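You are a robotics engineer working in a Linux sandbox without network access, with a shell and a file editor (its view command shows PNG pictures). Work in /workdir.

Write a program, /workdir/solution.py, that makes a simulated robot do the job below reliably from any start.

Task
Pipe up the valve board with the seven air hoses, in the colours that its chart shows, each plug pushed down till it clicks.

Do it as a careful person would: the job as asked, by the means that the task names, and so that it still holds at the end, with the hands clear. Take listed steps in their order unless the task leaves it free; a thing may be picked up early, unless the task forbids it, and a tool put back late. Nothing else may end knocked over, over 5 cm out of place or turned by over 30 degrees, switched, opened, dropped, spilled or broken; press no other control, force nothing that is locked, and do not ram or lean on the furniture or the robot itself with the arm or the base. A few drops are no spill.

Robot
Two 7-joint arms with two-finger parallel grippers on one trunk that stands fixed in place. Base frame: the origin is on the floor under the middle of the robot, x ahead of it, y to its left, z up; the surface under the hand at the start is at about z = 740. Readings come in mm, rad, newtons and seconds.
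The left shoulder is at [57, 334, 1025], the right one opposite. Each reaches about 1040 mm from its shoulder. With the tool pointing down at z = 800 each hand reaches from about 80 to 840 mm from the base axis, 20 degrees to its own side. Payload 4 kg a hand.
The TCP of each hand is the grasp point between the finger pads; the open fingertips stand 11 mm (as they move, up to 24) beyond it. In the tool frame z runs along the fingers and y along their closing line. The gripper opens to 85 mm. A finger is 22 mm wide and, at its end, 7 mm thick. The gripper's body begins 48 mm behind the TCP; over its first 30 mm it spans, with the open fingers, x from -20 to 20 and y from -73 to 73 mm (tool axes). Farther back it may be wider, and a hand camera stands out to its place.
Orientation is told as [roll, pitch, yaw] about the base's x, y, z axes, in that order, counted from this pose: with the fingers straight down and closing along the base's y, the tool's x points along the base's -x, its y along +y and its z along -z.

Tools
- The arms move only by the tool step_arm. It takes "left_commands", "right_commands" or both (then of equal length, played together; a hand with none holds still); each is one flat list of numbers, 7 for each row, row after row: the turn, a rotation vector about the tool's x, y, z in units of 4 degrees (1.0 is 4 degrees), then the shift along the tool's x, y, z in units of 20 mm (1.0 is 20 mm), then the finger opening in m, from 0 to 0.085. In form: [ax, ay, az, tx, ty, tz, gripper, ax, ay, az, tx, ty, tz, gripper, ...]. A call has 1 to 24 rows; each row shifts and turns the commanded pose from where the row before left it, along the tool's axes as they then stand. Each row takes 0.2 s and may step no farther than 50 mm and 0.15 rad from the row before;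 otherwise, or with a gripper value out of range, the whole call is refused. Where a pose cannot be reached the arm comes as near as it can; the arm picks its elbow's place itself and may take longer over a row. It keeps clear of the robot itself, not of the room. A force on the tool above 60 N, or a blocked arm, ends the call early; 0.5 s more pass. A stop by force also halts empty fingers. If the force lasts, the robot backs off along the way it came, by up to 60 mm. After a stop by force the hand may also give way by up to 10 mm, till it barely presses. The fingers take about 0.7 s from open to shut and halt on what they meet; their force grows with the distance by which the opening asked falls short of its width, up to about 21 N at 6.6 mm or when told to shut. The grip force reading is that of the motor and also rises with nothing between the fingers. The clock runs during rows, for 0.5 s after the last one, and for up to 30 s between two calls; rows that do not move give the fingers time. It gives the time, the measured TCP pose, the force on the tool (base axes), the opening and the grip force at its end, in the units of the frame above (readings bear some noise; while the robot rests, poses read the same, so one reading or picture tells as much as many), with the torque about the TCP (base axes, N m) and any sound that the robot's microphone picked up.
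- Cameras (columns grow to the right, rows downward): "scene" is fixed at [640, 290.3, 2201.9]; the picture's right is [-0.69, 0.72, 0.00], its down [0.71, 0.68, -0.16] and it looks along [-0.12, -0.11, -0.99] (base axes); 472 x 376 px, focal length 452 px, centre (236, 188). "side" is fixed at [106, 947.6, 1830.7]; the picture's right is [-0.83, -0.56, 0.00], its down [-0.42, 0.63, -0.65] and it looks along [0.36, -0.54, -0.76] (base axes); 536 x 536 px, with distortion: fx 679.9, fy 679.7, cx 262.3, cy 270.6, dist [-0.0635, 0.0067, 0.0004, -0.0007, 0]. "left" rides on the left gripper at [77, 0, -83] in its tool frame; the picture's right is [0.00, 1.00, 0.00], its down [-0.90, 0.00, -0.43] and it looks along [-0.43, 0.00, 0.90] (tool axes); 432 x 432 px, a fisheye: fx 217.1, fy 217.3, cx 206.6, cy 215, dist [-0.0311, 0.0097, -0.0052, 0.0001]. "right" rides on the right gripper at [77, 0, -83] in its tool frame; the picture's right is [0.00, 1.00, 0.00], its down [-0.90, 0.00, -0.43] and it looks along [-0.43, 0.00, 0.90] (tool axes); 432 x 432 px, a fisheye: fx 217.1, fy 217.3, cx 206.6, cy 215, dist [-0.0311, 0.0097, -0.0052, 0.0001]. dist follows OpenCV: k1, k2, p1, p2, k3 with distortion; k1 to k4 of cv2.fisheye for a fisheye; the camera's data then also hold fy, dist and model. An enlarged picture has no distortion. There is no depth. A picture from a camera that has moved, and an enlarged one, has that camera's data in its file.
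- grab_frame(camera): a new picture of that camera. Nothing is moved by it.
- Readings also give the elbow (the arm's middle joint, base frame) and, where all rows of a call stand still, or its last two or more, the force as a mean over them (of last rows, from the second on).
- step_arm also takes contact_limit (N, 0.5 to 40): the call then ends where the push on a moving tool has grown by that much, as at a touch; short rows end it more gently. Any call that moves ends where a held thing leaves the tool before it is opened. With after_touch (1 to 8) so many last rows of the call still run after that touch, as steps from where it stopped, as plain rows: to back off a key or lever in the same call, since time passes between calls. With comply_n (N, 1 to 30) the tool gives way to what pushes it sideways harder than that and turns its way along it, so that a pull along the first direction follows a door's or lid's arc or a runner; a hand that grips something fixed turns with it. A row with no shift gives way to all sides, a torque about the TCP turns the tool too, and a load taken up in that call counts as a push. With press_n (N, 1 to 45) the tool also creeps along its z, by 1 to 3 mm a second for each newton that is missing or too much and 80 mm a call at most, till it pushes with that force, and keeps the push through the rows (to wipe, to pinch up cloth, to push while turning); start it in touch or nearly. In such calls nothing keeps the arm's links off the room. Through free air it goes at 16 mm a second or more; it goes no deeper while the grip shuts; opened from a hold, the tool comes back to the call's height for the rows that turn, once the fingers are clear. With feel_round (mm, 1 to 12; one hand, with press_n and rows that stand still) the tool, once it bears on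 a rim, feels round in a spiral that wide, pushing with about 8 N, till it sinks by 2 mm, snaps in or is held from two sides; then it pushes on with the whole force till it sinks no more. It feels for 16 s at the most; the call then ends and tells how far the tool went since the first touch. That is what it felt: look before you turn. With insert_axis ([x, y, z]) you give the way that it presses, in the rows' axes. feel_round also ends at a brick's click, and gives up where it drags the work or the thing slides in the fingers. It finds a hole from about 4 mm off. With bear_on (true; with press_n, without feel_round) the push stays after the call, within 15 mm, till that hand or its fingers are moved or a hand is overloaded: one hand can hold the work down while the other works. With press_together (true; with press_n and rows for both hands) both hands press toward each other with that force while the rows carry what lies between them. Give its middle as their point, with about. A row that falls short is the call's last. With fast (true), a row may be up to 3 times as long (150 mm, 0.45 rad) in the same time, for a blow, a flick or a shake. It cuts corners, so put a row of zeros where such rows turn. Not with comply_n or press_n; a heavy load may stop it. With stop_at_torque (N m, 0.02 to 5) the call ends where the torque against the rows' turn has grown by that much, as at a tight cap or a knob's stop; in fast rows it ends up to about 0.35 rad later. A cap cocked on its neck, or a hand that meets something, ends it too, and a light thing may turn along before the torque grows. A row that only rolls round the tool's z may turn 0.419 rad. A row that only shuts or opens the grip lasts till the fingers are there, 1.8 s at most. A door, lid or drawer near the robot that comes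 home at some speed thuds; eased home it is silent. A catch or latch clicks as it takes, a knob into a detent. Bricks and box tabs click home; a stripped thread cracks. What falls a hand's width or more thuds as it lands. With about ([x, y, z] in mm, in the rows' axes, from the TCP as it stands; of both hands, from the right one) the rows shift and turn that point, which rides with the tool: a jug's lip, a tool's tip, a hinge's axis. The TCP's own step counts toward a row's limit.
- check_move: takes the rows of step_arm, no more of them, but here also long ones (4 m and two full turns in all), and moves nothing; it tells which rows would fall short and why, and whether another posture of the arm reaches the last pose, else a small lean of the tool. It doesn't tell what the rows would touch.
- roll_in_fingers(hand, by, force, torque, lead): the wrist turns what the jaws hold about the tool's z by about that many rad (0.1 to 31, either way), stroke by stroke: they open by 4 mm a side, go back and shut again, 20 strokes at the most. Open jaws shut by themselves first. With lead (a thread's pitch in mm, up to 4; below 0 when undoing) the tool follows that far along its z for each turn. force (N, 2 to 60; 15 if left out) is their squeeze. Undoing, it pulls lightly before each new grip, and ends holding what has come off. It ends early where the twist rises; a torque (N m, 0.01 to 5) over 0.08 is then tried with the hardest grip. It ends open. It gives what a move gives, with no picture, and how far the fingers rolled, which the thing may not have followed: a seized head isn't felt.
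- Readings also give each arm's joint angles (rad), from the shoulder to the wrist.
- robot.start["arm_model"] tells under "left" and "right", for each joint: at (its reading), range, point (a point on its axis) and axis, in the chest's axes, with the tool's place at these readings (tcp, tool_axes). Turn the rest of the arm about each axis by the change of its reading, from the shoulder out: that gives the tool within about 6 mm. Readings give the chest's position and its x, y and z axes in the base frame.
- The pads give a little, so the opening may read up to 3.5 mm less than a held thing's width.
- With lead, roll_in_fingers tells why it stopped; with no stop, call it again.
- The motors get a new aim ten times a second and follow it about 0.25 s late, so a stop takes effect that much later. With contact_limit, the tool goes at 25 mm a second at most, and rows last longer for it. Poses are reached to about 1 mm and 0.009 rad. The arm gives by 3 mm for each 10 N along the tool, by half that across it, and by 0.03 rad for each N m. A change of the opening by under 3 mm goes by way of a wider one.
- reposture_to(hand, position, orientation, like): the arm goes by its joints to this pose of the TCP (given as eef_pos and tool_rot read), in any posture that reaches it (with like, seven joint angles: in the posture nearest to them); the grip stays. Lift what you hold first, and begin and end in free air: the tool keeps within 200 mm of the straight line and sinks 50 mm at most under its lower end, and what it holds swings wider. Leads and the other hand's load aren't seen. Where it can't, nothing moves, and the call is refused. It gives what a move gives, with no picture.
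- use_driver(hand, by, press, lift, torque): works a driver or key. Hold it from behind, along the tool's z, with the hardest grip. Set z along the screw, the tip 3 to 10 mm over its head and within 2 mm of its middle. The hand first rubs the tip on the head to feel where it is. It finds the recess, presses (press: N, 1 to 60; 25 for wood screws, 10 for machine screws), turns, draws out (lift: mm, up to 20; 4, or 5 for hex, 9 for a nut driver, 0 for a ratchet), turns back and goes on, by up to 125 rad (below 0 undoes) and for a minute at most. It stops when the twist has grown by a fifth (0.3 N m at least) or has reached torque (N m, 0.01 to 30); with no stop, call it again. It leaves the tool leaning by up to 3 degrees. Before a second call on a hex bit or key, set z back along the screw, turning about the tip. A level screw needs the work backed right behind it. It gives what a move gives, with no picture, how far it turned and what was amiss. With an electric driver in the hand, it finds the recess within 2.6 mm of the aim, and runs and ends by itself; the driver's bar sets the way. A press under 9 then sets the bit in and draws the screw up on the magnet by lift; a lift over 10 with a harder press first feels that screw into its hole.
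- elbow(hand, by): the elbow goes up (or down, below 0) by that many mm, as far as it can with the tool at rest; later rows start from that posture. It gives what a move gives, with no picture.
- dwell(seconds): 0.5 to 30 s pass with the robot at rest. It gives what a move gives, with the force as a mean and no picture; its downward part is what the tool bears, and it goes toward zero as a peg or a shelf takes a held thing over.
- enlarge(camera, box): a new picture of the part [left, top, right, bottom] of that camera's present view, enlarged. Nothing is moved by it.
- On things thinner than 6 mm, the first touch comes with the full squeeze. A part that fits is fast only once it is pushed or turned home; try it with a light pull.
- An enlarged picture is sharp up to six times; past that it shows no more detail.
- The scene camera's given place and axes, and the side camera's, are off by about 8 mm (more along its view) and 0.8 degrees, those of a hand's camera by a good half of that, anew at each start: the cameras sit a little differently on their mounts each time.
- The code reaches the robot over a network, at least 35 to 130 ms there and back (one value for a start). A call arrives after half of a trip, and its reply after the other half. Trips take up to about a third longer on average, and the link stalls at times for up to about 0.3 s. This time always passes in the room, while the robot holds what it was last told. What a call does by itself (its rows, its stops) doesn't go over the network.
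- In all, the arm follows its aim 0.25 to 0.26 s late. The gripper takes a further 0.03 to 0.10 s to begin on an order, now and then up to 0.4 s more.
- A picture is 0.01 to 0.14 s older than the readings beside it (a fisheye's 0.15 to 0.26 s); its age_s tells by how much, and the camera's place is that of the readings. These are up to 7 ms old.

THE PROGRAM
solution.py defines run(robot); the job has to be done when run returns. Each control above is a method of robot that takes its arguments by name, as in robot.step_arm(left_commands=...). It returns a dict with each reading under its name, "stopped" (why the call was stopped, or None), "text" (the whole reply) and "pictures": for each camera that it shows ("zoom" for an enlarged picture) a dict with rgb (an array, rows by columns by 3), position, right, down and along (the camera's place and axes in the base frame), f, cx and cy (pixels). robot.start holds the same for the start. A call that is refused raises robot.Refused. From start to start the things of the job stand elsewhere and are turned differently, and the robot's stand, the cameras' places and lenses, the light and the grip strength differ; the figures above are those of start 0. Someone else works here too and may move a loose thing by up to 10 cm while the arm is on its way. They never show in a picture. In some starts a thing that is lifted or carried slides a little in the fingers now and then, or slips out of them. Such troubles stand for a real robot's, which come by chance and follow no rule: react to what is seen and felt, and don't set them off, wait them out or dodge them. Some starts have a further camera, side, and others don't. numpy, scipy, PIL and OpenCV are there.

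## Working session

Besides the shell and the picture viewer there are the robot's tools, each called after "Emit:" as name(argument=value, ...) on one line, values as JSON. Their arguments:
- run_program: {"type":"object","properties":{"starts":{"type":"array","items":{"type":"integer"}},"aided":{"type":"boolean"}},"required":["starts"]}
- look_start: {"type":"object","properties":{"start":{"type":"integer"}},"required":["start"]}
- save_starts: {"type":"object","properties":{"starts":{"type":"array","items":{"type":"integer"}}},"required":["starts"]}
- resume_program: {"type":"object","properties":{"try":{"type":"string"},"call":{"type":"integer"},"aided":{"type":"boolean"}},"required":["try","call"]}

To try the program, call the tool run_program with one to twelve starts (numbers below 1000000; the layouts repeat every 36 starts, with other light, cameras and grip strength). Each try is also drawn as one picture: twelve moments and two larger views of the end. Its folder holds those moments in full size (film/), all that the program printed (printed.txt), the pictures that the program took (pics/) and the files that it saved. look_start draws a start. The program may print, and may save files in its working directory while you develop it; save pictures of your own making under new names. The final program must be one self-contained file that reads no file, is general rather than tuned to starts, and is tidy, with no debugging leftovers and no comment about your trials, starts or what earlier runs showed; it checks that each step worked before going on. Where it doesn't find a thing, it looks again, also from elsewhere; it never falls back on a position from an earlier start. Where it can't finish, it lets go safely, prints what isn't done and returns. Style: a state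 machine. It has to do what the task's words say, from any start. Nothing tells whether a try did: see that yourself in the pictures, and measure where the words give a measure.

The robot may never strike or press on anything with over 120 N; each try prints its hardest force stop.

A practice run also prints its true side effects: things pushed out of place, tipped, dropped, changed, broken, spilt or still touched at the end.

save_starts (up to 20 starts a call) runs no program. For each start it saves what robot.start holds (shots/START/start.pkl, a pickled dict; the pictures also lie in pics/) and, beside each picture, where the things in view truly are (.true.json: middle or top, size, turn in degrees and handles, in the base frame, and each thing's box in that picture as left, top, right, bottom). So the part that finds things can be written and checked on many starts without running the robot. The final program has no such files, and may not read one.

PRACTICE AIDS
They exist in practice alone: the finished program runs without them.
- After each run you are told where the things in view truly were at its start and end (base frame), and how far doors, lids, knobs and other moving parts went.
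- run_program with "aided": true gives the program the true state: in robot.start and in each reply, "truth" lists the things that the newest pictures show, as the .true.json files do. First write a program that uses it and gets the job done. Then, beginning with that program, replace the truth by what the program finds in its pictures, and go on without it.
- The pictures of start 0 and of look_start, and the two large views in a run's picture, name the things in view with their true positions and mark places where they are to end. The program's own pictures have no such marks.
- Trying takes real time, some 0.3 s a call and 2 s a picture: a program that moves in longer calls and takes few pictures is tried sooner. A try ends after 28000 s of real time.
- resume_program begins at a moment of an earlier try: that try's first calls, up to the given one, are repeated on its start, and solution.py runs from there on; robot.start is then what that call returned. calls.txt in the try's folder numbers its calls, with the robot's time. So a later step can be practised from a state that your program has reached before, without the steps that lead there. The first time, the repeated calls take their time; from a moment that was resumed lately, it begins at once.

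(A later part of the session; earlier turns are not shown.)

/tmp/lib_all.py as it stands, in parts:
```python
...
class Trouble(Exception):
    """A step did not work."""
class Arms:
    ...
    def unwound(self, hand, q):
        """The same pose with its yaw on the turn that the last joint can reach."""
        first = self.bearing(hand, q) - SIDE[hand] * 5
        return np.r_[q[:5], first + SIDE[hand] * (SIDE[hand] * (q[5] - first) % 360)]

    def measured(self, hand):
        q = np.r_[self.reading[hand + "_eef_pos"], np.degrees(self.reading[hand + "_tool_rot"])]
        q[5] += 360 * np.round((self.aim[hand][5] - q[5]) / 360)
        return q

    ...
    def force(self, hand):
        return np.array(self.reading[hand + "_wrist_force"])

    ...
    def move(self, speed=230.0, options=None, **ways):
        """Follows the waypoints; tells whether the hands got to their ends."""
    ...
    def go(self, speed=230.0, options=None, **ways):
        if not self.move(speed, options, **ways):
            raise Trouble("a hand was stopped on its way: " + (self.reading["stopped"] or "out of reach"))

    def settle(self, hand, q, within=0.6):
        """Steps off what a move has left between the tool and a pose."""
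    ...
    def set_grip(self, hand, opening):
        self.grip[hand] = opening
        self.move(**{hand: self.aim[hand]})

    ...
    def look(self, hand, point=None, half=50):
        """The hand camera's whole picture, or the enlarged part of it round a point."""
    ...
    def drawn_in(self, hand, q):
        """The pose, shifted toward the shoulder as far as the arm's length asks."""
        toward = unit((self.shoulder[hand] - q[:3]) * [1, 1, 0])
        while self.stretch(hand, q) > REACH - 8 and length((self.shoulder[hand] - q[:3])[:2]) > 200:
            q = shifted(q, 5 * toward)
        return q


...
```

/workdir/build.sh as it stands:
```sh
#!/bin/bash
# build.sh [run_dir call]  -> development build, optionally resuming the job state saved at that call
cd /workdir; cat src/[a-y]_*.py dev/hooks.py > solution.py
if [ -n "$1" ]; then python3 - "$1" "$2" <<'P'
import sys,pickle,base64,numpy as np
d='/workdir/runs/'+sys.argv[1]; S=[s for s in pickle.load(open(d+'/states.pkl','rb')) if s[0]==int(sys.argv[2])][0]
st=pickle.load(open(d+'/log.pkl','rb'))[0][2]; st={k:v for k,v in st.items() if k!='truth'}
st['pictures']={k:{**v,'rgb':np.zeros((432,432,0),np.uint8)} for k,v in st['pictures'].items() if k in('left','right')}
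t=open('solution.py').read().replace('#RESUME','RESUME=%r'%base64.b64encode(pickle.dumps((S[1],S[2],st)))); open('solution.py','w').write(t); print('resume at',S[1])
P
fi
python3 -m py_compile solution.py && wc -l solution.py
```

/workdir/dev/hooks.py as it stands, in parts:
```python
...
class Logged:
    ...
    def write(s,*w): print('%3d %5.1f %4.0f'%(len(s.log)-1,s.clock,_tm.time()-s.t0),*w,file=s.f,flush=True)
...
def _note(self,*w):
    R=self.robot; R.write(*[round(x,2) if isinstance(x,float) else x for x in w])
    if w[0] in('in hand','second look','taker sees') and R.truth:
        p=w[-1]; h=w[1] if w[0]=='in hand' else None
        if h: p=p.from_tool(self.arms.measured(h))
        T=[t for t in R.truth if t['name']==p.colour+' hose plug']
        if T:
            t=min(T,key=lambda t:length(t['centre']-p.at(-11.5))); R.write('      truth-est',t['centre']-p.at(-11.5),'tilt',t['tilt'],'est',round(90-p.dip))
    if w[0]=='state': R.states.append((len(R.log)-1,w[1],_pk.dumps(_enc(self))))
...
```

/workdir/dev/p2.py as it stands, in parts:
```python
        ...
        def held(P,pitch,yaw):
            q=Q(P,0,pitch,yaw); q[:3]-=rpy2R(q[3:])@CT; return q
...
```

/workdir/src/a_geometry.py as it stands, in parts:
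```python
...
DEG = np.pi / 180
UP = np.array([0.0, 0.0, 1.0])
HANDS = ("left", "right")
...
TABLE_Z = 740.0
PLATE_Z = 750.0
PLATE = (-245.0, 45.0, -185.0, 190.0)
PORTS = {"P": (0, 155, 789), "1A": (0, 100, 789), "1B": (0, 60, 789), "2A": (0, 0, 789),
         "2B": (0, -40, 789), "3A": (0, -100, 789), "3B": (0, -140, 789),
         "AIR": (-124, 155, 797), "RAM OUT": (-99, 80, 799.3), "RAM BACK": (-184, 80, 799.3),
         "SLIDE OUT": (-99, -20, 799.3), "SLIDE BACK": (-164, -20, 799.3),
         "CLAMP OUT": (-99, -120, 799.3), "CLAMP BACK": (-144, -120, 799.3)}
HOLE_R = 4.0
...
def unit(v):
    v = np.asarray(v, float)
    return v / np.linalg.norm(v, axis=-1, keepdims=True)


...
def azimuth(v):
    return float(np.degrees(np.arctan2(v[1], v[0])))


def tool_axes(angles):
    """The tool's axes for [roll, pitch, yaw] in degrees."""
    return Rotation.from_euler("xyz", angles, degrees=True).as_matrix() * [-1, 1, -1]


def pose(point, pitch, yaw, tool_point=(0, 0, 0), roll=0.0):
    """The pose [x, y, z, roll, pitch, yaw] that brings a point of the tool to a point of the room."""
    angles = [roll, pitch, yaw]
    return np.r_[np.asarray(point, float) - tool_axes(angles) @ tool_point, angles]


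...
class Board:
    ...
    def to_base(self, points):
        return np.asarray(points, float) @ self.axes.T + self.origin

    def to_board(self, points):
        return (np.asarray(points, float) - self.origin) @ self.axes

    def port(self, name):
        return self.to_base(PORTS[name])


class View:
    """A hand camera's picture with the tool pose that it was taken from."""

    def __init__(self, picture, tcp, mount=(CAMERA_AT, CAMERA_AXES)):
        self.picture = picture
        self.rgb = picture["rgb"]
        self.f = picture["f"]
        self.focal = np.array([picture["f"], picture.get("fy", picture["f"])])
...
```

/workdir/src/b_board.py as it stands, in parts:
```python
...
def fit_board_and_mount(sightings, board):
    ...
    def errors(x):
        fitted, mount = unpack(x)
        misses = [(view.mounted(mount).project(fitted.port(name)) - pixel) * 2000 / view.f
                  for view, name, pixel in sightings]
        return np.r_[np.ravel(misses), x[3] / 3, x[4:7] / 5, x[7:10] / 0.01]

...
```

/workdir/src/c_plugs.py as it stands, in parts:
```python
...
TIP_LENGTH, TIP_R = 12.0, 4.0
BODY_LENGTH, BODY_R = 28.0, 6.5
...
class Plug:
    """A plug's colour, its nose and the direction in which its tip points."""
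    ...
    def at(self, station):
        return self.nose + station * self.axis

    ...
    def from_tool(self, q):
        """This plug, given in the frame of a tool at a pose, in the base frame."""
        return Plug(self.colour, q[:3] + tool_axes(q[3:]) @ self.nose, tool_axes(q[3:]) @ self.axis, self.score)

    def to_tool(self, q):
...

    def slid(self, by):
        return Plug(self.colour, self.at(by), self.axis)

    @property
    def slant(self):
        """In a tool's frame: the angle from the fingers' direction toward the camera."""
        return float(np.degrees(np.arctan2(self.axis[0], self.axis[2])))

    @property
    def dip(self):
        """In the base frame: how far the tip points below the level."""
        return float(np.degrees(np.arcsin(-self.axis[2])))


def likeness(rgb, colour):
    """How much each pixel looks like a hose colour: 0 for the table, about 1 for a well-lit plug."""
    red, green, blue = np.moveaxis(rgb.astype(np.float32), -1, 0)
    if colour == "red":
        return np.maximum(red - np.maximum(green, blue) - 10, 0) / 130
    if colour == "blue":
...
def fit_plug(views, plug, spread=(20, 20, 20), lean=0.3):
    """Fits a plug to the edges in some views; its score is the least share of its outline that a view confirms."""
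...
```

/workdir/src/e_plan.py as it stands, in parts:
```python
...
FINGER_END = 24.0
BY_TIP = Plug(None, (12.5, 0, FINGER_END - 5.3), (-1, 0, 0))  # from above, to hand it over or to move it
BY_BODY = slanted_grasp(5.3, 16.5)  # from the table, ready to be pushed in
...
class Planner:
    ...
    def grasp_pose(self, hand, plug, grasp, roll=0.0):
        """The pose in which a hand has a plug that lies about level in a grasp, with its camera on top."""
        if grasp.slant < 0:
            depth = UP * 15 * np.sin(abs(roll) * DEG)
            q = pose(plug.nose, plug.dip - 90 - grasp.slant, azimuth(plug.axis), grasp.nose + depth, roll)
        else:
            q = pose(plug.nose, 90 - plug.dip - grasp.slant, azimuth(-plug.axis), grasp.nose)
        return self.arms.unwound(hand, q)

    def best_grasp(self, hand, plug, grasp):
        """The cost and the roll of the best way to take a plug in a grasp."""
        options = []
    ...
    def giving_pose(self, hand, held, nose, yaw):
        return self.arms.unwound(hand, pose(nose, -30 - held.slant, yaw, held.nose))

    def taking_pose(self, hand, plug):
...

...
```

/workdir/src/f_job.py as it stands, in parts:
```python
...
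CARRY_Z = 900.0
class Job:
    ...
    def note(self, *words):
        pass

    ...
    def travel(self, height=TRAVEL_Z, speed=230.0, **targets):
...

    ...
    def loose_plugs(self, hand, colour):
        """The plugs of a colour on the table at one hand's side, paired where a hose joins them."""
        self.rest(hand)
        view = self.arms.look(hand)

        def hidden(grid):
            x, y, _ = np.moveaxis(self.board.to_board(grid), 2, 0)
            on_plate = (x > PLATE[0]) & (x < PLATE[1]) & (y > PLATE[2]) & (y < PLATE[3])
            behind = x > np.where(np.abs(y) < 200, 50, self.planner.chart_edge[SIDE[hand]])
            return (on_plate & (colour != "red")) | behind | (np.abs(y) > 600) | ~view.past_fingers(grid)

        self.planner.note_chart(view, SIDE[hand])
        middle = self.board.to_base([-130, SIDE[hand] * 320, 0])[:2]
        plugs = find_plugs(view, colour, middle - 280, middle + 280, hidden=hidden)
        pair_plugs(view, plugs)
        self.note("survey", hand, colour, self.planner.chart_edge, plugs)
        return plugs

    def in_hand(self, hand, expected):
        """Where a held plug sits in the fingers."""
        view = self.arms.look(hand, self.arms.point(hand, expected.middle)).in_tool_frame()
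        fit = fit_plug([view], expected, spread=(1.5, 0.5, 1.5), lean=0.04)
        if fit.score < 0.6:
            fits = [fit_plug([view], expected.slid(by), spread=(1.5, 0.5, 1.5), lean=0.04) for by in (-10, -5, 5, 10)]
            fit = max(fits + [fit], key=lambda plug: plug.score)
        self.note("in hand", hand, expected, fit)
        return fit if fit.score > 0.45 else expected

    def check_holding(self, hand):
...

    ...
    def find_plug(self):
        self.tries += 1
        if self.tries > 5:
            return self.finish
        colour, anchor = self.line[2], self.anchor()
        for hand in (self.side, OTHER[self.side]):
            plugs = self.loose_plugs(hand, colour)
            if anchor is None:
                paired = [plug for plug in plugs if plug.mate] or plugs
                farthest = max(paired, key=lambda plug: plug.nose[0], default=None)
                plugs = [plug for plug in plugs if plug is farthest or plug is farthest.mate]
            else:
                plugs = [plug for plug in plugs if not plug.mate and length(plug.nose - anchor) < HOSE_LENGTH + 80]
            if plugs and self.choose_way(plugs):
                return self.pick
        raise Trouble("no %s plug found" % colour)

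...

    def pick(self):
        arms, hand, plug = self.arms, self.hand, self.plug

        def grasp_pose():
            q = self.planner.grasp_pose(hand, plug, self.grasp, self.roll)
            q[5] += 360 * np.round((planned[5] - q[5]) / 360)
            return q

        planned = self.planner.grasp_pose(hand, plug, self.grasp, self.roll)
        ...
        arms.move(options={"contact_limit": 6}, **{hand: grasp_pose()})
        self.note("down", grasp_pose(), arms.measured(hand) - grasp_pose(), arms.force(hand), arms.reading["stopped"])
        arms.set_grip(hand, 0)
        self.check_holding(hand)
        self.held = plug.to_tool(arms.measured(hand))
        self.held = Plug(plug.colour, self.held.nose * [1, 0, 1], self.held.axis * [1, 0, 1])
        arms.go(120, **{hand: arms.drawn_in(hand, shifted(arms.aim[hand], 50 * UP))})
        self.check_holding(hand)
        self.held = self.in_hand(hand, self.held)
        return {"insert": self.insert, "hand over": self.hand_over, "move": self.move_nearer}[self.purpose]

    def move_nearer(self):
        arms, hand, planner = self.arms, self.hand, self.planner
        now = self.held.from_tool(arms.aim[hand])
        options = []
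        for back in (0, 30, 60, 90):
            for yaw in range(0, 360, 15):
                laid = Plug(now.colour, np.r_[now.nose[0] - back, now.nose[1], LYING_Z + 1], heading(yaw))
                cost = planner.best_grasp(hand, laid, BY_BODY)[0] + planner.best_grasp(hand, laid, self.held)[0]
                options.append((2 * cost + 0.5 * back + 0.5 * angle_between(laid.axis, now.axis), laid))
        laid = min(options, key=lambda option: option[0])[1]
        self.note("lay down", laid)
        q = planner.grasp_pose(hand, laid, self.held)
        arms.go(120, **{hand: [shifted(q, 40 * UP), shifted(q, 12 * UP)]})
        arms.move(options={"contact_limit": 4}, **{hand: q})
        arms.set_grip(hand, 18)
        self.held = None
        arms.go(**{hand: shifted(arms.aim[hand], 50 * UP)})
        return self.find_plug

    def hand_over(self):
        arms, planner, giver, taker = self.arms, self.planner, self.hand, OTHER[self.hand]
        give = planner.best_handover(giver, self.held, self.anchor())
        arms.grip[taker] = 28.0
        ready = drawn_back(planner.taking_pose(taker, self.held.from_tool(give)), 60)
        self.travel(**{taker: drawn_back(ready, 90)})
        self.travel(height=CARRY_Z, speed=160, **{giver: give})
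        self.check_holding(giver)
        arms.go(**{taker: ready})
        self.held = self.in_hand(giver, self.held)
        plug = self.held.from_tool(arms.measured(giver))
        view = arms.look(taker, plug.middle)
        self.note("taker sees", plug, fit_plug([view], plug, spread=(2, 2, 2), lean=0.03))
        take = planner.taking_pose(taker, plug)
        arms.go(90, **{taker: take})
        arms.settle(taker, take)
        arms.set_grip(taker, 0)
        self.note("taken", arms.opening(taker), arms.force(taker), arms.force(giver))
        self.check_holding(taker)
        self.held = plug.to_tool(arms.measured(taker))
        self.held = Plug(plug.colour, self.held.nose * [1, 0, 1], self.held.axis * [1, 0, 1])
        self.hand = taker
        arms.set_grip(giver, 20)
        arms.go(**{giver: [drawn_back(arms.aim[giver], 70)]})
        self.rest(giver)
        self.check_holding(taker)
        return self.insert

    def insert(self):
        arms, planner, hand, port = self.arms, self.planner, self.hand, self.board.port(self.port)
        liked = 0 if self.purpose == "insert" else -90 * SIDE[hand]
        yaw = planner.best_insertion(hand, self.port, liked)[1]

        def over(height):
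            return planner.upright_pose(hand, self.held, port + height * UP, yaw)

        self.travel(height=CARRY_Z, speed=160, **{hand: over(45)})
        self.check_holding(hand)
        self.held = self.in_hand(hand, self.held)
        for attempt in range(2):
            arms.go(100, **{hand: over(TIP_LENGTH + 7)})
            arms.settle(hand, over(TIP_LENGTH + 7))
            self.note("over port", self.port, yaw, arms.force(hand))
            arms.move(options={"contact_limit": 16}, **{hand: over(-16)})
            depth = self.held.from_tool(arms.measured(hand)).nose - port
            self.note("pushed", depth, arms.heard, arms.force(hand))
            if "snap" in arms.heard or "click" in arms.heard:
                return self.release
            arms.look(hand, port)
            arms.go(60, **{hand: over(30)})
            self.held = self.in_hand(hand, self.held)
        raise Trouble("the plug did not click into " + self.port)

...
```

```bash
cd /workdir && python3 - <<'E'
import re
def sub(f,a,b,n=1):
    t=open(f).read(); assert a in t,(f,a); open(f,'w').write(t.replace(a,b,n))
sub('src/a_geometry.py','''"AIR": (-124, 155, 797), "RAM OUT": (-99, 80, 799.3), "RAM BACK": (-184, 80, 799.3),
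         "SLIDE OUT": (-99, -20, 799.3), "SLIDE BACK": (-164, -20, 799.3),
         "CLAMP OUT": (-99, -120, 799.3), "CLAMP BACK": (-144, -120, 799.3)}''','''"AIR": (-124, 155.3, 796.7), "RAM OUT": (-99, 80, 799), "RAM BACK": (-184, 80, 799),
         "SLIDE OUT": (-99, -20, 799), "SLIDE BACK": (-164, -20, 799),
         "CLAMP OUT": (-99, -120, 799), "CLAMP BACK": (-144, -120, 799)}''')
sub('src/a_geometry.py','''    def port(self, name):
        return self.to_base(PORTS[name])
''','''    def port(self, name):
        return self.to_base(PORTS[name])

    def covers(self, points):
        x, y, _ = np.moveaxis(self.to_board(points), -1, 0)
        return (x > PLATE[0]) & (x < PLATE[1]) & (y > PLATE[2]) & (y < PLATE[3])

    def floor(self, points):
        """The height of the table or the plate under points."""
        return np.where(self.covers(points), PLATE_Z, TABLE_Z)
''')
sub('src/b_board.py','x[3] / 3,','x[3] / 0.1,')
sub('src/e_plan.py','''        if grasp.slant < 0:
            depth = UP * 15 * np.sin(abs(roll) * DEG)
            q = pose(plug.nose, plug.dip - 90 - grasp.slant, azimuth(plug.axis), grasp.nose + depth, roll)
        else:
            q = pose(plug.nose, 90 - plug.dip - grasp.slant, azimuth(-plug.axis), grasp.nose)
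        return self.arms.unwound(hand, q)
''','''        if grasp.slant < 0:
            pitch = plug.dip - np.clip(plug.dip, -10, 24)
            q = pose(plug.nose, pitch, azimuth(plug.axis), grasp.nose + [0.08 * abs(plug.dip - pitch), 0, 0], roll)
        else:
            q = pose(plug.nose, 90 - plug.dip - grasp.slant, azimuth(-plug.axis), grasp.nose)
        corners = q[:3] + FINGER_CORNERS @ tool_axes(q[3:]).T
        q[2] += max(np.max(self.board.floor(corners) + 0.8 - corners[:, 2]), 0)
        return self.arms.unwound(hand, q)
''')
sub('src/e_plan.py','BY_TIP = Plug(None, (12.5, 0, FINGER_END - 5.3)','FINGER_CORNERS = np.array([(x, y, FINGER_END) for x in (-11, 11) for y in (-16, 16)])\nBY_TIP = Plug(None, (12.5, 0, FINGER_END - 7)')
sub('src/e_plan.py','pose(nose, -30 - held.slant, yaw, held.nose)','pose(nose, 15 - held.slant / 2, yaw, held.nose)')
sub('src/c_plugs.py','''    def slid(self, by):
        return Plug(self.colour, self.at(by), self.axis)
''','''    def slid(self, by):
        return Plug(self.colour, self.at(by), self.axis)

    def shifted(self, by):
        return Plug(self.colour, self.nose + by, self.axis, self.score)

    def dipped(self, dip):
        axis = unit(self.axis * [1, 1, 0]) * np.cos(dip * DEG) - UP * np.sin(dip * DEG)
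        return Plug(self.colour, self.middle + axis * BODY_LENGTH / 2, axis)

    def centred(self):
        """In a tool's frame: as the closing fingers leave it."""
        return Plug(self.colour, self.nose * [1, 0, 1], self.axis * [1, 0, 1])

    def gap(self, board):
        """In the base frame: how far its lowest point is above the table or the plate."""
        ends = np.array([self.at(station) for station in (TIP_LENGTH, 0, -BODY_LENGTH)])
        return float(np.min(ends[:, 2] - np.array([TIP_R, BODY_R, BODY_R]) * np.cos(self.dip * DEG) - board.floor(ends)))
''')
t=open('src/f_job.py').read()
a=t.index('    def pick(self):'); b=t.index('    def move_nearer(self):')
t=t[:a]+'''    def grasp_pose(self):
        """The pose for the chosen grasp, on the turn of the wrist that the hand is nearest to."""
        q = self.planner.grasp_pose(self.hand, self.plug, self.grasp, self.roll)
        now = self.arms.aim[self.hand][5]
        return np.r_[q[:5], q[5] + 360 * np.round((now - q[5]) / 360)]

    def approach_body(self):
        arms, hand = self.arms, self.hand
        arms.grip[hand] = 21.0
        self.travel(height=CARRY_Z, **{hand: shifted(self.planner.grasp_pose(hand, self.plug, self.grasp), 30 * UP)})
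        view = arms.look(hand, self.plug.middle)
        self.plug = best_fit([view], [self.plug.slid(by) for by in (0, -6, 6)], spread=(20, 20, 0.02), lean=0.001)
        self.note("second look", self.plug)
        if self.plug.score < 0.5:
            raise Trouble("the plug is not where it lay")
        return self.pick

    def approach_tip(self):
        arms, hand, plug = self.arms, self.hand, self.plug
        aside = unit(np.cross(UP, plug.axis))
        aside *= np.sign(aside @ (arms.shoulder[hand] - plug.nose))
        arms.grip[hand] = 18.0
        planned = self.planner.grasp_pose(hand, plug, self.grasp, self.roll)
        self.travel(height=CARRY_Z, **{hand: arms.drawn_in(hand, shifted(planned, 85 * UP + 65 * aside))})
        views = [arms.look(hand, plug.middle, 60)]
        sight = (self.seen_from - plug.middle) / (self.seen_from - plug.middle)[2]
        guesses = [plug.dipped(dip).shifted(sight * rise) for rise, dip in ((0, 0), (4, 15), (10, 0), (14, 20), (25, 30))]
        self.plug = best_fit(views, guesses, spread=(20, 20, 5), lean=0.1)
        self.note("first look", self.plug)
        if self.plug.score < 0.5:
            raise Trouble("the plug is not where it lay")
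        arms.go(**{hand: [shifted(self.grasp_pose(), 60 * UP), shifted(self.grasp_pose(), 30 * UP)]})
        views.append(arms.look(hand, self.plug.middle))
        self.plug = fit_plug(views, self.plug)
        self.note("gap", self.plug.gap(self.board))
        self.note("second look", self.plug)
        if self.plug.score < 0.5:
            raise Trouble("the two looks at the plug disagree")
        if self.plug.gap(self.board) < 4:
            sight = views[-1].position - self.plug.nose
            self.plug = self.plug.shifted(-self.plug.gap(self.board) * sight / sight[2])
        return self.pick

    def pick(self):
        arms, hand, q = self.arms, self.hand, self.grasp_pose()
        arms.go(100, **{hand: shifted(q, 14 * UP)})
        arms.settle(hand, shifted(q, 14 * UP))
        arms.move(options={"contact_limit": 6}, **{hand: q})
        self.note("down", q, arms.measured(hand) - q, arms.force(hand), bool(arms.reading["stopped"]))
        arms.set_grip(hand, 0)
        self.check_holding(hand)
        self.held = self.plug.to_tool(arms.measured(hand)).centred()
        arms.go(120, **{hand: arms.drawn_in(hand, shifted(arms.aim[hand], 50 * UP))})
        self.check_holding(hand)
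        self.in_hand(hand, self.held)
        return {"insert": self.insert, "hand over": self.hand_over, "move": self.move_nearer}[self.purpose]

'''+t[b:]
t=t.replace('''                return self.pick
        raise Trouble("no''','''                return self.approach_tip if self.grasp.slant < 0 else self.approach_body
        raise Trouble("no''')
t=t.replace('''        view = self.arms.look(hand)

        def hidden(grid):
            x, y, _ = np.moveaxis(self.board.to_board(grid), 2, 0)
            on_plate = (x > PLATE[0]) & (x < PLATE[1]) & (y > PLATE[2]) & (y < PLATE[3])
''','''        view = self.arms.look(hand)
        self.seen_from = view.position

        def hidden(grid):
            x, y, _ = np.moveaxis(self.board.to_board(grid), 2, 0)
            on_plate = self.board.covers(grid)
''')
a=t.index('        self.held = self.in_hand(giver, self.held)'); b=t.index('        take = planner.taking_pose(taker, plug)')
t=t[:a]+'''        plug = self.held.from_tool(arms.measured(giver))
        views = [arms.look(hand, plug.middle) for hand in HANDS]
        self.note("expected", plug)
        plug = fit_plug(views, plug, spread=(5, 5, 5), lean=0.2)
        self.note("taker sees", plug)
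'''+t[b:]
t=t.replace('''        self.held = plug.to_tool(arms.measured(taker))
        self.held = Plug(plug.colour, self.held.nose * [1, 0, 1], self.held.axis * [1, 0, 1])
''','''        self.held = plug.to_tool(arms.measured(taker)).centred()
''')
t=t.replace('''        self.check_holding(taker)
        return self.insert''','''        self.check_holding(taker)
        self.in_hand(taker, self.held)
        return self.insert''')
t=t.replace('self.held = self.in_hand(hand, self.held)','self.in_hand(hand, self.held)').replace('"contact_limit": 16','"contact_limit": 22')
t=t.replace('self.note("in hand", hand, expected, fit)','self.note("in hand", hand, fit, expected)')
open('src/f_job.py','w').write(t)
open('src/c_plugs.py','a').write('''

def best_fit(views, guesses, **limits):
    return max((fit_plug(views, guess, **limits) for guess in guesses), key=lambda plug: plug.score)
''')
sub('dev/hooks.py','''R.write('      truth-est',t['centre']-p.at(-11.5),'tilt',t['tilt'],'est',round(90-p.dip))''','''d=t['centre']-p.at(-11.5)
            if h: d=d@tool_axes(self.arms.measured(h)[3:])
            R.write('      truth-est',d,'(tool)' if h else '','tilt',t['tilt'],'est',round(90-p.dip))''')
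sub('dev/hooks.py',"'second look','taker sees')","'second look','taker sees','expected')")
E
./build.sh; grep -n "self.note\|def " src/f_job.py | wc -l
```

```text
1135 solution.py
46
```

Emit:
run_program(starts=[13,0,7], aided=true)

```text
start 13: the program ran to its end; ended at 156 s after 96 calls; force stops 0; side effects: none; picture: runs/015_start13/film.png
truly, at the start (base frame, mm): red air hose middle [461.0, 444.0, 743.0]; red hose plug middle [420.0, 338.0, 746.0], turned 169.0 degrees; red hose plug middle [460.0, 330.0, 746.0], turned -10.0 degrees; blue air hose middle [527.0, 450.0, 743.0]; blue hose plug middle [500.0, 340.0, 746.0], turned 176.0 degrees; blue hose plug middle [540.0, 337.0, 746.0], turned -3.0 degrees; blue air hose middle [441.0, -293.0, 744.0]; blue hose plug middle [476.0, -185.0, 746.0], turned 150.0 degrees; blue hose plug middle [518.0, -206.0, 746.0], turned 149.0 degrees; blue air hose middle [650.0, 424.0, 744.0]; blue hose plug middle [667.0, 315.0, 746.0], turned 18.0 degrees; blue hose plug middle [703.0, 320.0, 746.0], turned 20.0 degrees; white air hose middle [418.0, -316.0, 744.0]; white hose plug middle [387.0, -200.0, 746.0], turned -168.0 degrees; white hose plug middle [420.0, -210.0, 747.0], turned -155.0 degrees; white air hose middle [595.0, 420.0, 743.0]
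truly, at the end (base frame, mm): red air hose middle [461.0, 444.0, 743.0]; red hose plug middle [420.0, 338.0, 746.0], turned 169.0 degrees; red hose plug middle [460.0, 330.0, 746.0], turned -10.0 degrees; blue air hose middle [527.0, 450.0, 743.0]; blue hose plug middle [500.0, 340.0, 746.0], turned 176.0 degrees; blue hose plug middle [540.0, 337.0, 746.0], turned -3.0 degrees; blue air hose middle [441.0, -293.0, 744.0]; blue hose plug middle [476.0, -185.0, 746.0], turned 150.0 degrees; blue hose plug middle [518.0, -206.0, 746.0], turned 149.0 degrees; blue air hose middle [648.0, 132.0, 844.0]; blue hose plug middle [555.0, 140.0, 810.0], turned 16.0 degrees; blue hose plug middle [654.0, 60.0, 800.0], turned -172.0 degrees; white air hose middle [418.0, -316.0, 744.0]; white hose plug middle [387.0, -200.0, 746.0], turned -168.0 degrees; white hose plug middle [420.0, -210.0, 747.0], turned -155.0 degrees; white air hose middle [595.0, 420.0, 743.0]
Not plugged in: 2B, RAM BACK, 1B, SLIDE BACK, 3A, CLAMP OUT, 1A, SLIDE OUT, 3B, CLAMP BACK, P, AIR

start 0: the program ran to its end; ended at 178 s after 114 calls; force stops 0; side effects: ah white6 a is still touched; ah white6 is still touched; picture: runs/015_start0/film.png
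truly, at the start (base frame, mm): red air hose middle [450.0, 495.0, 743.0]; red hose plug middle [413.0, 388.0, 746.0], turned 170.0 degrees; red hose plug middle [452.0, 381.0, 746.0], turned -9.0 degrees; blue air hose middle [527.0, 491.0, 743.0]; blue hose plug middle [537.0, 378.0, 746.0], turned -165.0 degrees; blue hose plug middle [575.0, 389.0, 746.0], turned 16.0 degrees; blue air hose middle [585.0, -247.0, 743.0]; blue hose plug middle [593.0, -133.0, 746.0], turned 165.0 degrees; blue hose plug middle [632.0, -143.0, 746.0], turned -14.0 degrees; blue air hose middle [786.0, 474.0, 743.0]; blue hose plug middle [761.0, 363.0, 746.0], turned 177.0 degrees; blue hose plug middle [800.0, 361.0, 746.0], turned -2.0 degrees; white air hose middle [510.0, -247.0, 743.0]; white hose plug middle [486.0, -136.0, 746.0], turned -178.0 degrees; white hose plug middle [526.0, -134.0, 746.0], turned -178.0 degrees; white air hose middle [628.0, 518.0, 743.0]
truly, at the end (base frame, mm): red air hose middle [450.0, 495.0, 743.0]; red hose plug middle [413.0, 388.0, 746.0], turned 170.0 degrees; red hose plug middle [452.0, 381.0, 746.0], turned -9.0 degrees; blue air hose middle [527.0, 491.0, 743.0]; blue hose plug middle [537.0, 378.0, 746.0], turned -165.0 degrees; blue hose plug middle [575.0, 389.0, 746.0], turned 16.0 degrees; blue air hose middle [585.0, -247.0, 743.0]; blue hose plug middle [593.0, -133.0, 746.0], turned 165.0 degrees; blue hose plug middle [632.0, -143.0, 746.0], turned -14.0 degrees; blue air hose middle [646.0, 130.0, 805.0]; blue hose plug middle [704.0, 110.0, 800.0], turned 71.0 degrees; blue hose plug middle [605.0, 191.0, 810.0], turned 124.0 degrees; white air hose middle [510.0, -247.0, 743.0]; white hose plug middle [486.0,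 -136.0, 746.0], turned -178.0 degrees; white hose plug middle [526.0, -134.0, 746.0], turned -178.0 degrees; white air hose middle [628.0, 518.0, 743.0]
Not plugged in: 2B, RAM BACK, 1B, SLIDE BACK, 3A, CLAMP OUT, 1A, SLIDE OUT, 3B, CLAMP BACK, P, AIR

start 7: the program ran to its end; ended at 79 s after 54 calls; force stops 0; side effects: none; picture: runs/015_start7/film.png
truly, at the start (base frame, mm): red air hose middle [308.0, 390.0, 743.0]; red hose plug middle [333.0, 280.0, 746.0], turned -157.0 degrees; red hose plug middle [370.0, 295.0, 746.0], turned -157.0 degrees; blue air hose middle [505.0, 421.0, 745.0]; blue hose plug middle [450.0, 323.0, 746.0], turned -23.0 degrees; blue hose plug middle [479.0, 311.0, 746.0], turned -20.0 degrees; blue air hose middle [533.0, -282.0, 743.0]; blue hose plug middle [483.0, -180.0, 746.0], turned -164.0 degrees; blue hose plug middle [521.0, -169.0, 746.0], turned 16.0 degrees; blue air hose middle [623.0, 460.0, 743.0]; blue hose plug middle [605.0, 348.0, 746.0], turned -180.0 degrees; blue hose plug middle [645.0, 349.0, 746.0], turned 1.0 degrees; white air hose middle [348.0, -307.0, 743.0]; white hose plug middle [344.0, -193.0, 746.0], turned 171.0 degrees; white hose plug middle [384.0, -199.0, 746.0], turned 171.0 degrees; white air hose middle [526.0, 451.0, 745.0]
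truly, at the end (base frame, mm): red air hose middle [308.0, 390.0, 743.0]; red hose plug middle [333.0, 280.0, 746.0], turned -157.0 degrees; red hose plug middle [370.0, 295.0, 746.0], turned -157.0 degrees; blue air hose middle [505.0, 421.0, 745.0]; blue hose plug middle [450.0, 323.0, 746.0], turned -23.0 degrees; blue hose plug middle [479.0, 311.0, 746.0], turned -20.0 degrees; blue air hose middle [533.0, -282.0, 743.0]; blue hose plug middle [483.0, -180.0, 746.0], turned -164.0 degrees; blue hose plug middle [521.0, -169.0, 746.0], turned 16.0 degrees; blue air hose middle [644.0, -8.0, 822.0]; blue hose plug middle [605.0, 60.0, 800.0], turned 169.0 degrees; blue hose plug middle [669.0, 87.0, 749.0], turned 161.0 degrees; white air hose middle [348.0, -307.0, 743.0]; white hose plug middle [344.0, -193.0, 746.0], turned 171.0 degrees; white hose plug middle [384.0, -199.0, 746.0], turned 171.0 degrees; white air hose middle [526.0, 451.0, 745.0]
Not plugged in: RAM OUT, 2B, RAM BACK, 1B, SLIDE BACK, 3A, CLAMP OUT, 1A, SLIDE OUT, 3B, CLAMP BACK, P, AIR
```

```bash
cd /workdir; cut -c1-200 runs/015_start13/notes.txt | grep -v " state " | cut -c1-4,11-; echo; cut -c1-200 runs/015_start7/notes.txt | grep -v " state "| cut -c1-4,11- | head -24
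```

```text
  7   10 calibration left 30 [654.1  60.3  -1.2] 0.16 [ 75.1  -2.5 -77.1] 0.54
 14   19 calibration right 32 [654.5  60.2  -1.6] 0.07 [ 73.2   0.9 -81.8] 1.0
 17   23 survey left blue {1: 150.0, -1: 60.0} [<blue [671.4 304.3 746.5] az-70 dip0 s0.82 M>, <blue [540.6 325.9 746.5] az-90 dip0 s0.80 M>, <blue [707.4 310.3 746.5] az-70 dip0 s0.78 M>, <blue
 17   23 way 2A 0 <blue [707.4 310.3 746.5] az-70 dip0 s0.78 M> left 0 insert
 19   26 second look <blue [707.6 308.2 746.5] az-69 dip-0 s0.99>
 19   26       truth-est [-0.6  1.  -0.5]  tilt 90 est 90
 22   27 down [696.4 338.  762.7   0.   60.  110.6] [-0.5 -0.   0.2  0.3 -0.   0.1] [-0.1  0.1  0.3] False
 25   31 in hand left <blue [ 1.   0.7 36.8] az-3 dip-58 sl32 s0.76> <blue [ 1.9 -0.  35.8] az-0 dip-60 sl30 s0.00>
 25   31       truth-est [-0.1 -0.2 -0.5] (tool) tilt 90 est 90
 28   39 in hand left <blue [ 0.8  0.7 37.1] az-2 dip-55 sl35 s0.52> <blue [ 1.9 -0.  35.8] az-0 dip-60 sl30 s0.00>
 28   39       truth-est [-1.   0.6 -1. ] (tool) tilt 1 est 0
 31   41 over port 2A 0 [ 0.2  2.1 -0.1]
 32   44    >> heard: snap
 32   44 pushed [ 1.2 -0.1 -0.7] heard: snap [ 0.3 -1.3  1.5]
 34   45 backed off [-0.4 -0.5  0.2]
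 36   49 survey left blue {1: 150.0, -1: 60.0} [<blue [675.6 278.7 746.5] az130 dip-0 s0.76>, <blue [500.1 330.4 746.5] az-90 dip0 s0.70 M>, <blue [540.6 328.9 746.5] az-90 dip0 s0.69 M>]
 36   49 way RAM OUT 100 <blue [675.6 278.7 746.5] az130 dip-0 s0.76> left 0 hand over
 38   51 first look <blue [674.7 278.7 745.2] az125 dip13 s0.96>
 40   52 gap -0.67
 40   52 second look <blue [674.8 278.  746.1] az125 dip14 s0.93>
 40   52       truth-est [ 0.7 -0.8  0.1]  tilt 76 est 76
 44   54 down [667.2 288.8 764.8   0.    0.  125.2] [-0.1 -0.1 -0.2  0.1  0.  -0.1] [ 0.5  0.2 -0.5] False
 47   57 in hand left <blue [12.9  0.3 19.2] az180 dip-12 sl-78 s1.00> <blue [13.6  0.  17.8] az-180 dip-14 sl-76 s0.00>
 47   57       truth-est [0.4 0.4 0.8] (tool) tilt 76 est 76
 53   69 expected <blue [535.  138.7 923.8] az90 dip67 s0.00>
 53   69       truth-est [-0.  -0.1  0.7]  tilt 23 est 23
 53   69 taker sees <blue [535.  138.4 924.1] az90 dip66 s0.92>
 53   69       truth-est [-0.   0.3  0.3]  tilt 23 est 24
 57   75 taken 12.4 [ 0.3  0.5 -0.4] [-0.5  0.2  0. ]
 61   82 in hand right <blue [ 7.9  0.4 34.1] az-1 dip-61 sl29 s0.56> <blue [ 8.4  0.  33.5] az-0 dip-60 sl30 s0.00>
 61   82       truth-est [0.4 0.3 0.4] (tool) tilt 23 est 24
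 63   85 in hand right <blue [ 6.4  0.3 39.5] az0 dip-45 sl45 s0.61> <blue [ 8.4  0.  33.5] az-0 dip-60 sl30 s0.00>
 63   85       truth-est [0.1 0.  0. ] (tool) tilt 0 est 0
 66   89 over port RAM OUT 90 [-0.4  0.1  0.6]
 67   92    >> heard: snap
 67   92 pushed [0.  0.5 0.5] heard: snap [-0.2 -0.6 -0.4]
 69   94 backed off [0.4 0.2 0. ]
 72   98 survey right white {1: 150.0, -1: 100.0} [<white [ 662.2 -178.9  746.5] az70 dip-0 s0.98 M>, <white [ 416.5 -199.3  746.5] az100 dip-0 s0.95 M>, <white [ 623.2 -168.4  746.5] az70 dip-0
 72   99 way 2B 0 <white [ 662.2 -178.9  746.5] az70 dip-0 s0.98 M> right 0 insert
 73  101    STOP stopped in row 9 (right hand): the arm was blocked (upper arm on something outside); the commanded pose is now the measured one
 73  101 TROUBLE a hand was stopped on its way: stopped in row 9 (right hand): the arm was blocked (upper arm on something outside); the commanded pose is now the measured one
 77  105 survey right white {1: 150.0, -1: 100.0} [<white [ 662.2 -177.4  746.5] az70 dip-0 s1.05 M>, <white [ 624.7 -163.9  746.5] az70 dip-0 s1.02 M>, <white [ 416.5 -197.8  746.5] az100 dip-0
 77  105 way 2B 0 <white [ 662.2 -177.4  746.5] az70 dip-0 s1.05 M> right 0 insert
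 78  106    STOP stopped in row 9 (right hand): the arm was blocked (upper arm on something outside); the commanded pose is now the measured one
 78  106 TROUBLE a hand was stopped on its way: stopped in row 9 (right hand): the arm was blocked (upper arm on something outside); the commanded pose is now the measured one
 82  111 survey right white {1: 150.0, -1: 102.0} [<white [ 662.2 -177.4  746.5] az70 dip-0 s0.95 M>, <white [ 416.5 -197.8  746.5] az100 dip-0 s0.92 M>, <white [ 624.7 -163.9  746.5] az70 dip-0
 82  111 way 2B 0 <white [ 662.2 -177.4  746.5] az70 dip-0 s0.95 M> right 0 insert
 83  112    STOP stopped in row 9 (right hand): the arm was blocked (upper arm on something outside); the commanded pose is now the measured one
 83  112 TROUBLE a hand was stopped on its way: stopped in row 9 (right hand): the arm was blocked (upper arm on something outside); the commanded pose is now the measured one
 87  116 survey right white {1: 150.0, -1: 102.0} [<white [ 416.5 -197.8  746.5] az100 dip-0 s0.96 M>, <white [ 624.7 -163.9  746.5] az70 dip-0 s0.94 M>, <white [ 662.2 -177.4  746.5] az70 dip-0
 87  116 way 2B 0 <white [ 662.2 -177.4  746.5] az70 dip-0 s0.93 M> right 0 insert
 88  118    STOP stopped in row 9 (right hand): the arm was blocked (upper arm on something outside); the commanded pose is now the measured one
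 88  118 TROUBLE a hand was stopped on its way: stopped in row 9 (right hand): the arm was blocked (upper arm on something outside); the commanded pose is now the measured one
 92  122 survey right white {1: 150.0, -1: 100.0} [<white [ 623.2 -165.4  746.5] az70 dip-0 s0.90 M>, <white [ 662.2 -175.9  746.5] az70 dip-0 s0.88 M>, <white [ 416.5 -199.3  746.5] az100 dip-0
 92  122 way 2B 0 <white [ 662.2 -175.9  746.5] az70 dip-0 s0.88 M> right 0 insert
 93  124    STOP stopped in row 10 (right hand): the arm was blocked (upper arm on something outside); the commanded pose is now the measured one
 93  124 TROUBLE a hand was stopped on its way: stopped in row 10 (right hand): the arm was blocked (upper arm on something outside); the commanded pose is now the measured one

  7   10 calibration left 30 [604.2  60.   -0.8] -0.05 [ 71.    4.1 -77. ] 0.76
 14   19 calibration right 30 [604.4  60.7  -1.1] 0.2 [ 73.2  -1.7 -77.5] 0.72
 16   22 survey left blue {1: 74.0, -1: 60.0} [<blue [475.6 300.  746.5] az-110 dip0 s0.73 M>, <blue [445.6 312.  746.5] az-110 dip0 s0.69 M>, <blue [645.4 338.2 746.5] az-90 dip0 s0.66 M>, <blu
 16   23 way 2A 15 <blue [604.9 336.7 746.5] az-90 dip0 s0.63 M> left 0 insert
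 18   25 second look <blue [605.2 336.9 746.5] az-89 dip-0 s1.00>
 18   25       truth-est [-0.  -0.4 -0.5]  tilt 90 est 90
 22   27 down [604.7 368.7 762.7   0.   60.   91. ] [ 0.5  0.7  0.9  0.4 -0.3  0.4] [-0.5 -0.2  0.1] False
 25   30 in hand left <blue [ 0.5 -0.1 38.4] az-3 dip-57 sl33 s0.87> <blue [ 1.4  0.  36.9] az0 dip-60 sl30 s0.00>
 25   30       truth-est [0.2 0.2 0.1] (tool) tilt 90 est 90
 27   37 in hand left <blue [ 1.4  0.1 37. ] az-0 dip-56 sl34 s0.55> <blue [ 1.4  0.  36.9] az0 dip-60 sl30 s0.00>
 27   37       truth-est [0.1 0.4 0. ] (tool) tilt 3 est 0
 30   40 over port 2A 0 [ 0.4 -0.4 -0.7]
 31   42    >> heard: snap
 31   42    force left [-2.3, 3.0, 16.2]
 31   42 pushed [ 2.4 -0.4 -4.3] heard: snap [-2.3  3.  16.2]
 33   44 backed off [ 0.  -0.2 -0.4]
 35   47 survey left blue {1: 74.0, -1: 60.0} [<blue [475.6 301.5 746.5] az-110 dip0 s0.72 M>, <blue [445.6 313.5 746.5] az-110 dip0 s0.69 M>]
 36   49 survey right blue {1: 74.0, -1: 150.0} [<blue [ 477.9 -168.2  746.5] az110 dip-0 s0.95 M>, <blue [ 516.9 -157.7  746.5] az110 dip-0 s0.87 M>]
 36   49 TROUBLE no blue plug found
 39   52 survey left blue {1: 74.0, -1: 150.0} [<blue [475.6 300.  746.5] az-110 dip0 s0.76 M>, <blue [445.6 312.  746.5] az-110 dip0 s0.66 M>]
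 40   53 survey right blue {1: 74.0, -1: 150.0} [<blue [ 477.9 -168.2  746.5] az110 dip-0 s0.85 M>, <blue [ 516.9 -157.7  746.5] az110 dip-0 s0.75 M>]
 40   53 TROUBLE no blue plug found
 43   56 survey left blue {1: 74.0, -1: 150.0} [<blue [475.6 300.  746.5] az-110 dip0 s0.74 M>, <blue [445.6 312.  746.5] az-110 dip0 s0.65 M>]
 44   58 survey right blue {1: 74.0, -1: 150.0} [<blue [ 477.9 -168.2  746.5] az110 dip-0 s0.91 M>, <blue [ 516.9 -157.7  746.5] az110 dip-0 s0.82 M>]
```

View /workdir/runs/015_start13/film.png

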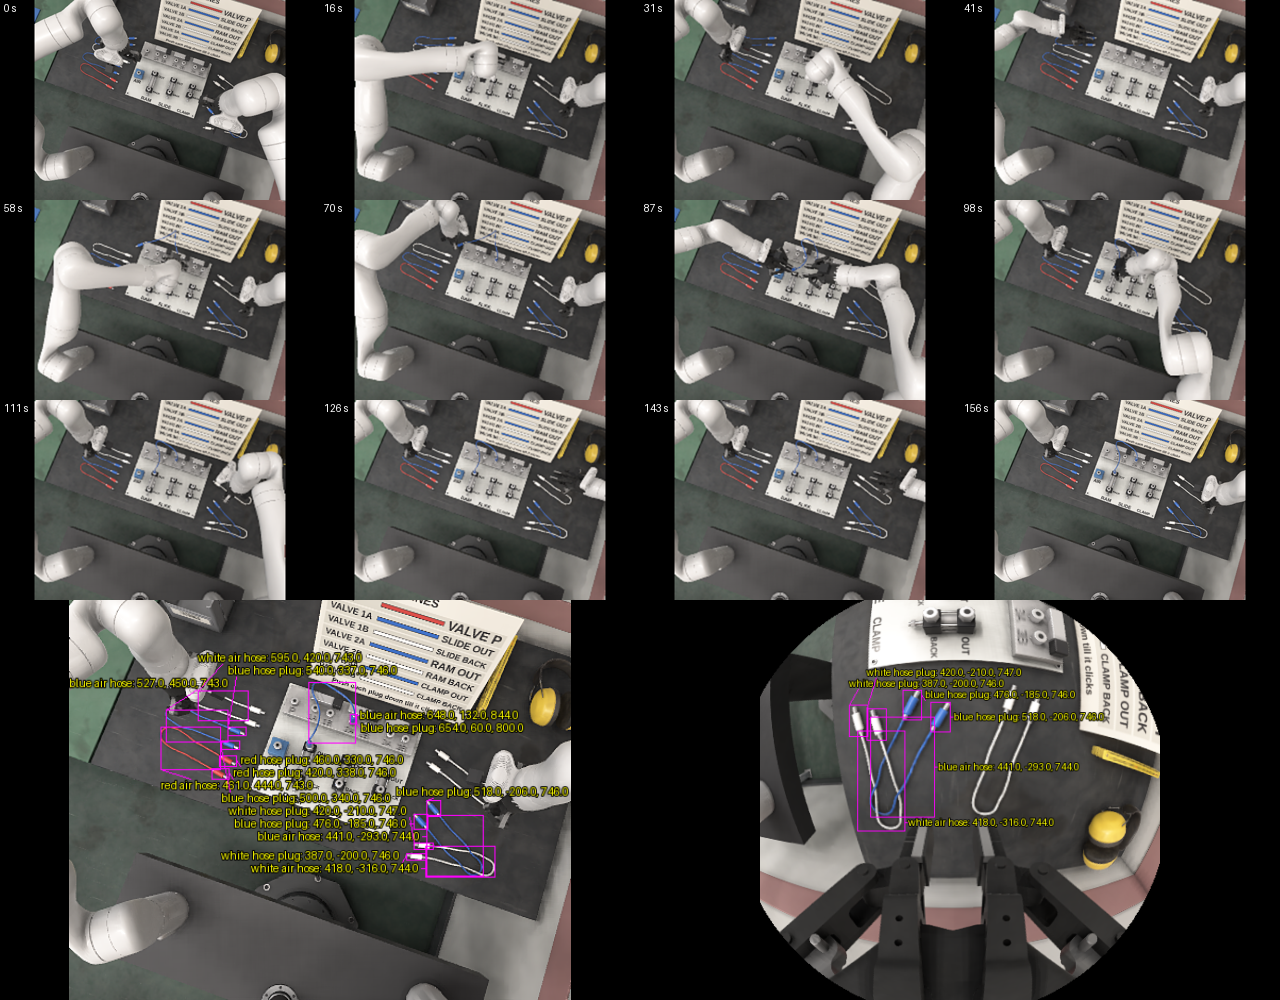

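```bash
cd /workdir; cut -c1-170 runs/015_start0/notes.txt | grep -v " state \|survey"| cut -c1-4,16- | tail -n +3 | head -70; python3 -c "
import pickle
L=pickle.load(open('runs/015_start13/log.pkl','rb'))
for i in (71,73,78):
    r=L[i][2]; print(r['right_eef_pos'],r['right_tool_rot'],r['right_joint angles'],r['right_elbow'])
"
```

```text
 17 way 2A 155 <blue [762.8 352.2 746.5] az-90 dip0 s0.65 M> left 6 hand over
 20 first look <blue [760.  350.8 746.8] az-93 dip-1 s1.00>
 22 gap 1.72
 22 second look <blue [759.2 351.8 748.2] az-92 dip1 s0.68>
 22       truth-est [ 1.3 -0.3 -2.5]  tilt 90 est 89
 26 down [757.  338.5 766.3   6.    0.  267.7] [-1.7 -0.8 -0.5 -0.2  0.1 -0.1] [ 0.1  0.2 -0.3] False
 29 in hand left <blue [13.3 -0.6 18.8] az179 dip3 sl-93 s1.00> <blue [13.3  0.  19.8] az-180 dip-1 sl-89 s0.00>
 29       truth-est [ 0.7 -0.7 -0.1] (tool) tilt 90 est 89
 36 expected <blue [542.9 309.3 924.4] az90 dip61 s0.00>
 36       truth-est [0.1 0.3 0.5]  tilt 31 est 29
 36 taker sees <blue [545.5 310.1 925.2] az91 dip59 s0.25>
 36       truth-est [-2.6 -0.2 -0.1]  tilt 31 est 31
 40 taken 12.8 [-2.6 -1.1  1. ] [ 3.1  1.3 -0.7]
 44 in hand right <blue [ 6.1  0.5 40.8] az-6 dip-42 sl47 s0.44> <blue [ 8.6 -0.  31.9] az-0 dip-60 sl30 s0.00>
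 44       truth-est [-0.4 -0.   0. ] (tool) tilt 31 est 31
 46 in hand right <blue [ 5.8  0.6 41.1] az-6 dip-43 sl47 s0.45> <blue [ 8.6 -0.  31.9] az-0 dip-60 sl30 s0.00>
 46       truth-est [0.2 0.7 0.2] (tool) tilt 1 est 0
 49 over port 2A 70 [ 0.8  0.8 -0.3]
 50    >> heard: snap
 50    force right [-5.6, -5.3, 18.1]
 50 pushed [-0.1  0.5 -0.1] heard: snap [-5.6 -5.3 18.1]
 52 backed off [ 0.8 -1.   0. ]
 55 way RAM OUT 100 <blue [675.8 353.2 746.5] az90 dip-0 s0.65> left 0 hand over
 57 first look <blue [678.4 354.7 745.3] az84 dip3 s0.95>
 59 gap 1.36
 59 second look <blue [677.2 353.  747.8] az83 dip6 s0.66>
 59       truth-est [-0.9  0.3 -2.1]  tilt 85 est 84
 63 down [678.8 366.5 764.8   0.    0.   83.1] [-0.2 -0.7 -0.4  0.1  0.  -0.3] [0.3 0.3 0.4] False
 66 in hand left <blue [12.4 -0.6 17.4] az179 dip-3 sl-87 s1.00> <blue [12.8 -0.  17.8] az180 dip-6 sl-84 s0.00>
 66       truth-est [0.5 0.1 0.6] (tool) tilt 85 est 84
 72 expected <blue [582.5 191.2 922.2] az89 dip63 s0.00>
 72       truth-est [0.5 0.  0.5]  tilt 29 est 27
 72 taker sees <blue [583.  191.3 921.7] az90 dip60 s0.96>
 72       truth-est [0.1 0.4 1.3]  tilt 29 est 30
 76 taken 13.0 [-0.5 -0.5  1.1] [ 1.4 -0.5  0.2]
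 80 in hand right <blue [ 6.9  0.4 33.7] az-3 dip-60 sl30 s0.51> <blue [ 8.2 -0.  32.3] az-0 dip-60 sl30 s0.00>
 80       truth-est [-0.6 -0.3  0.1] (tool) tilt 29 est 29
 82 in hand right <blue [ 6.   0.6 36.8] az7 dip-51 sl39 s0.60> <blue [ 8.2 -0.  32.3] az-0 dip-60 sl30 s0.00>
 82       truth-est [-0.3 -0.4 -0.4] (tool) tilt 1 est 0
 85 over port RAM OUT 90 [0.4 1.  0.2]
 86    >> heard: snap
 86    force right [-6.1, -6.4, 18.6]
 86 pushed [-0.4  0.4 -0.6] heard: snap [-6.1 -6.4 18.6]
 88 backed off [ 0.8 -0.1  0.4]
 91 way 2B 155 <white [ 739.3 -129.6  746.5] az130 dip-0 s0.98 M> right -6 hand over
 93 first look <white [ 739.3 -124.5  743.5] az130 dip-5 s0.94>
 95 gap -0.57
 95 second look <white [ 738.8 -125.6  746.3] az128 dip-1 s0.70>
 95       truth-est [-219.9    0.7   -0.1]  tilt 90 est 91
 99 down [ 729.8 -117.   766.3   -6.     0.  -232.1] [ 0.6  0.4  0.4  0.1  0.1 -0.2] [0.3 0.  0.3] False
102 in hand right <white [13.   0.4 21.2] az180 dip-1 sl-89 s0.99> <white [12.5  0.  20.1] az180 dip1 sl-91 s0.00>
102       truth-est [-135.7  177.6   31.2] (tool) tilt 90 est 91
109 expected <white [545.9 -49.7 924.3] az-90 dip59 s0.00>
109       truth-est [ -19.9  -90.1 -188.2]  tilt 90 est 31
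109 taker sees <white [546.6 -48.3 924.6] az-91 dip62 s0.63>
109       truth-est [ -20.7  -91.2 -188.7]  tilt 90 est 28
112 taken 12.7 [-0.5  0.8 -0.2] [ 1.6 -0.1 -0.6]
114    STOP stopped in row 2 (right hand): the arm was blocked (upper arm on something outside); the commanded pose is now the measured one
114 TROUBLE a hand was stopped on its way: stopped in row 2 (right hand): the arm was blocked (upper arm on something outside); the commanded pose is now the m
[533.3, -269.4, 961.2] [0.002, -0.005, -1.573] [0.005, 0.48, -0.188, 1.52, 0.099, 1.15, 1.356] [251.6, -333.7, 1397.7]
[626.6, -219.4, 914.1] [0.002, 0.82, -1.85] [-0.485, 0.794, -0.463, 1.56, -0.672, 0.853, 1.911] [321.9, -475.1, 1324.1]
[632.4, -217.0, 912.4] [0.002, 0.847, -1.848] [-0.473, 0.812, -0.44, 1.548, -0.717, 0.871, 1.953] [329.3, -471.9, 1315.5]
```

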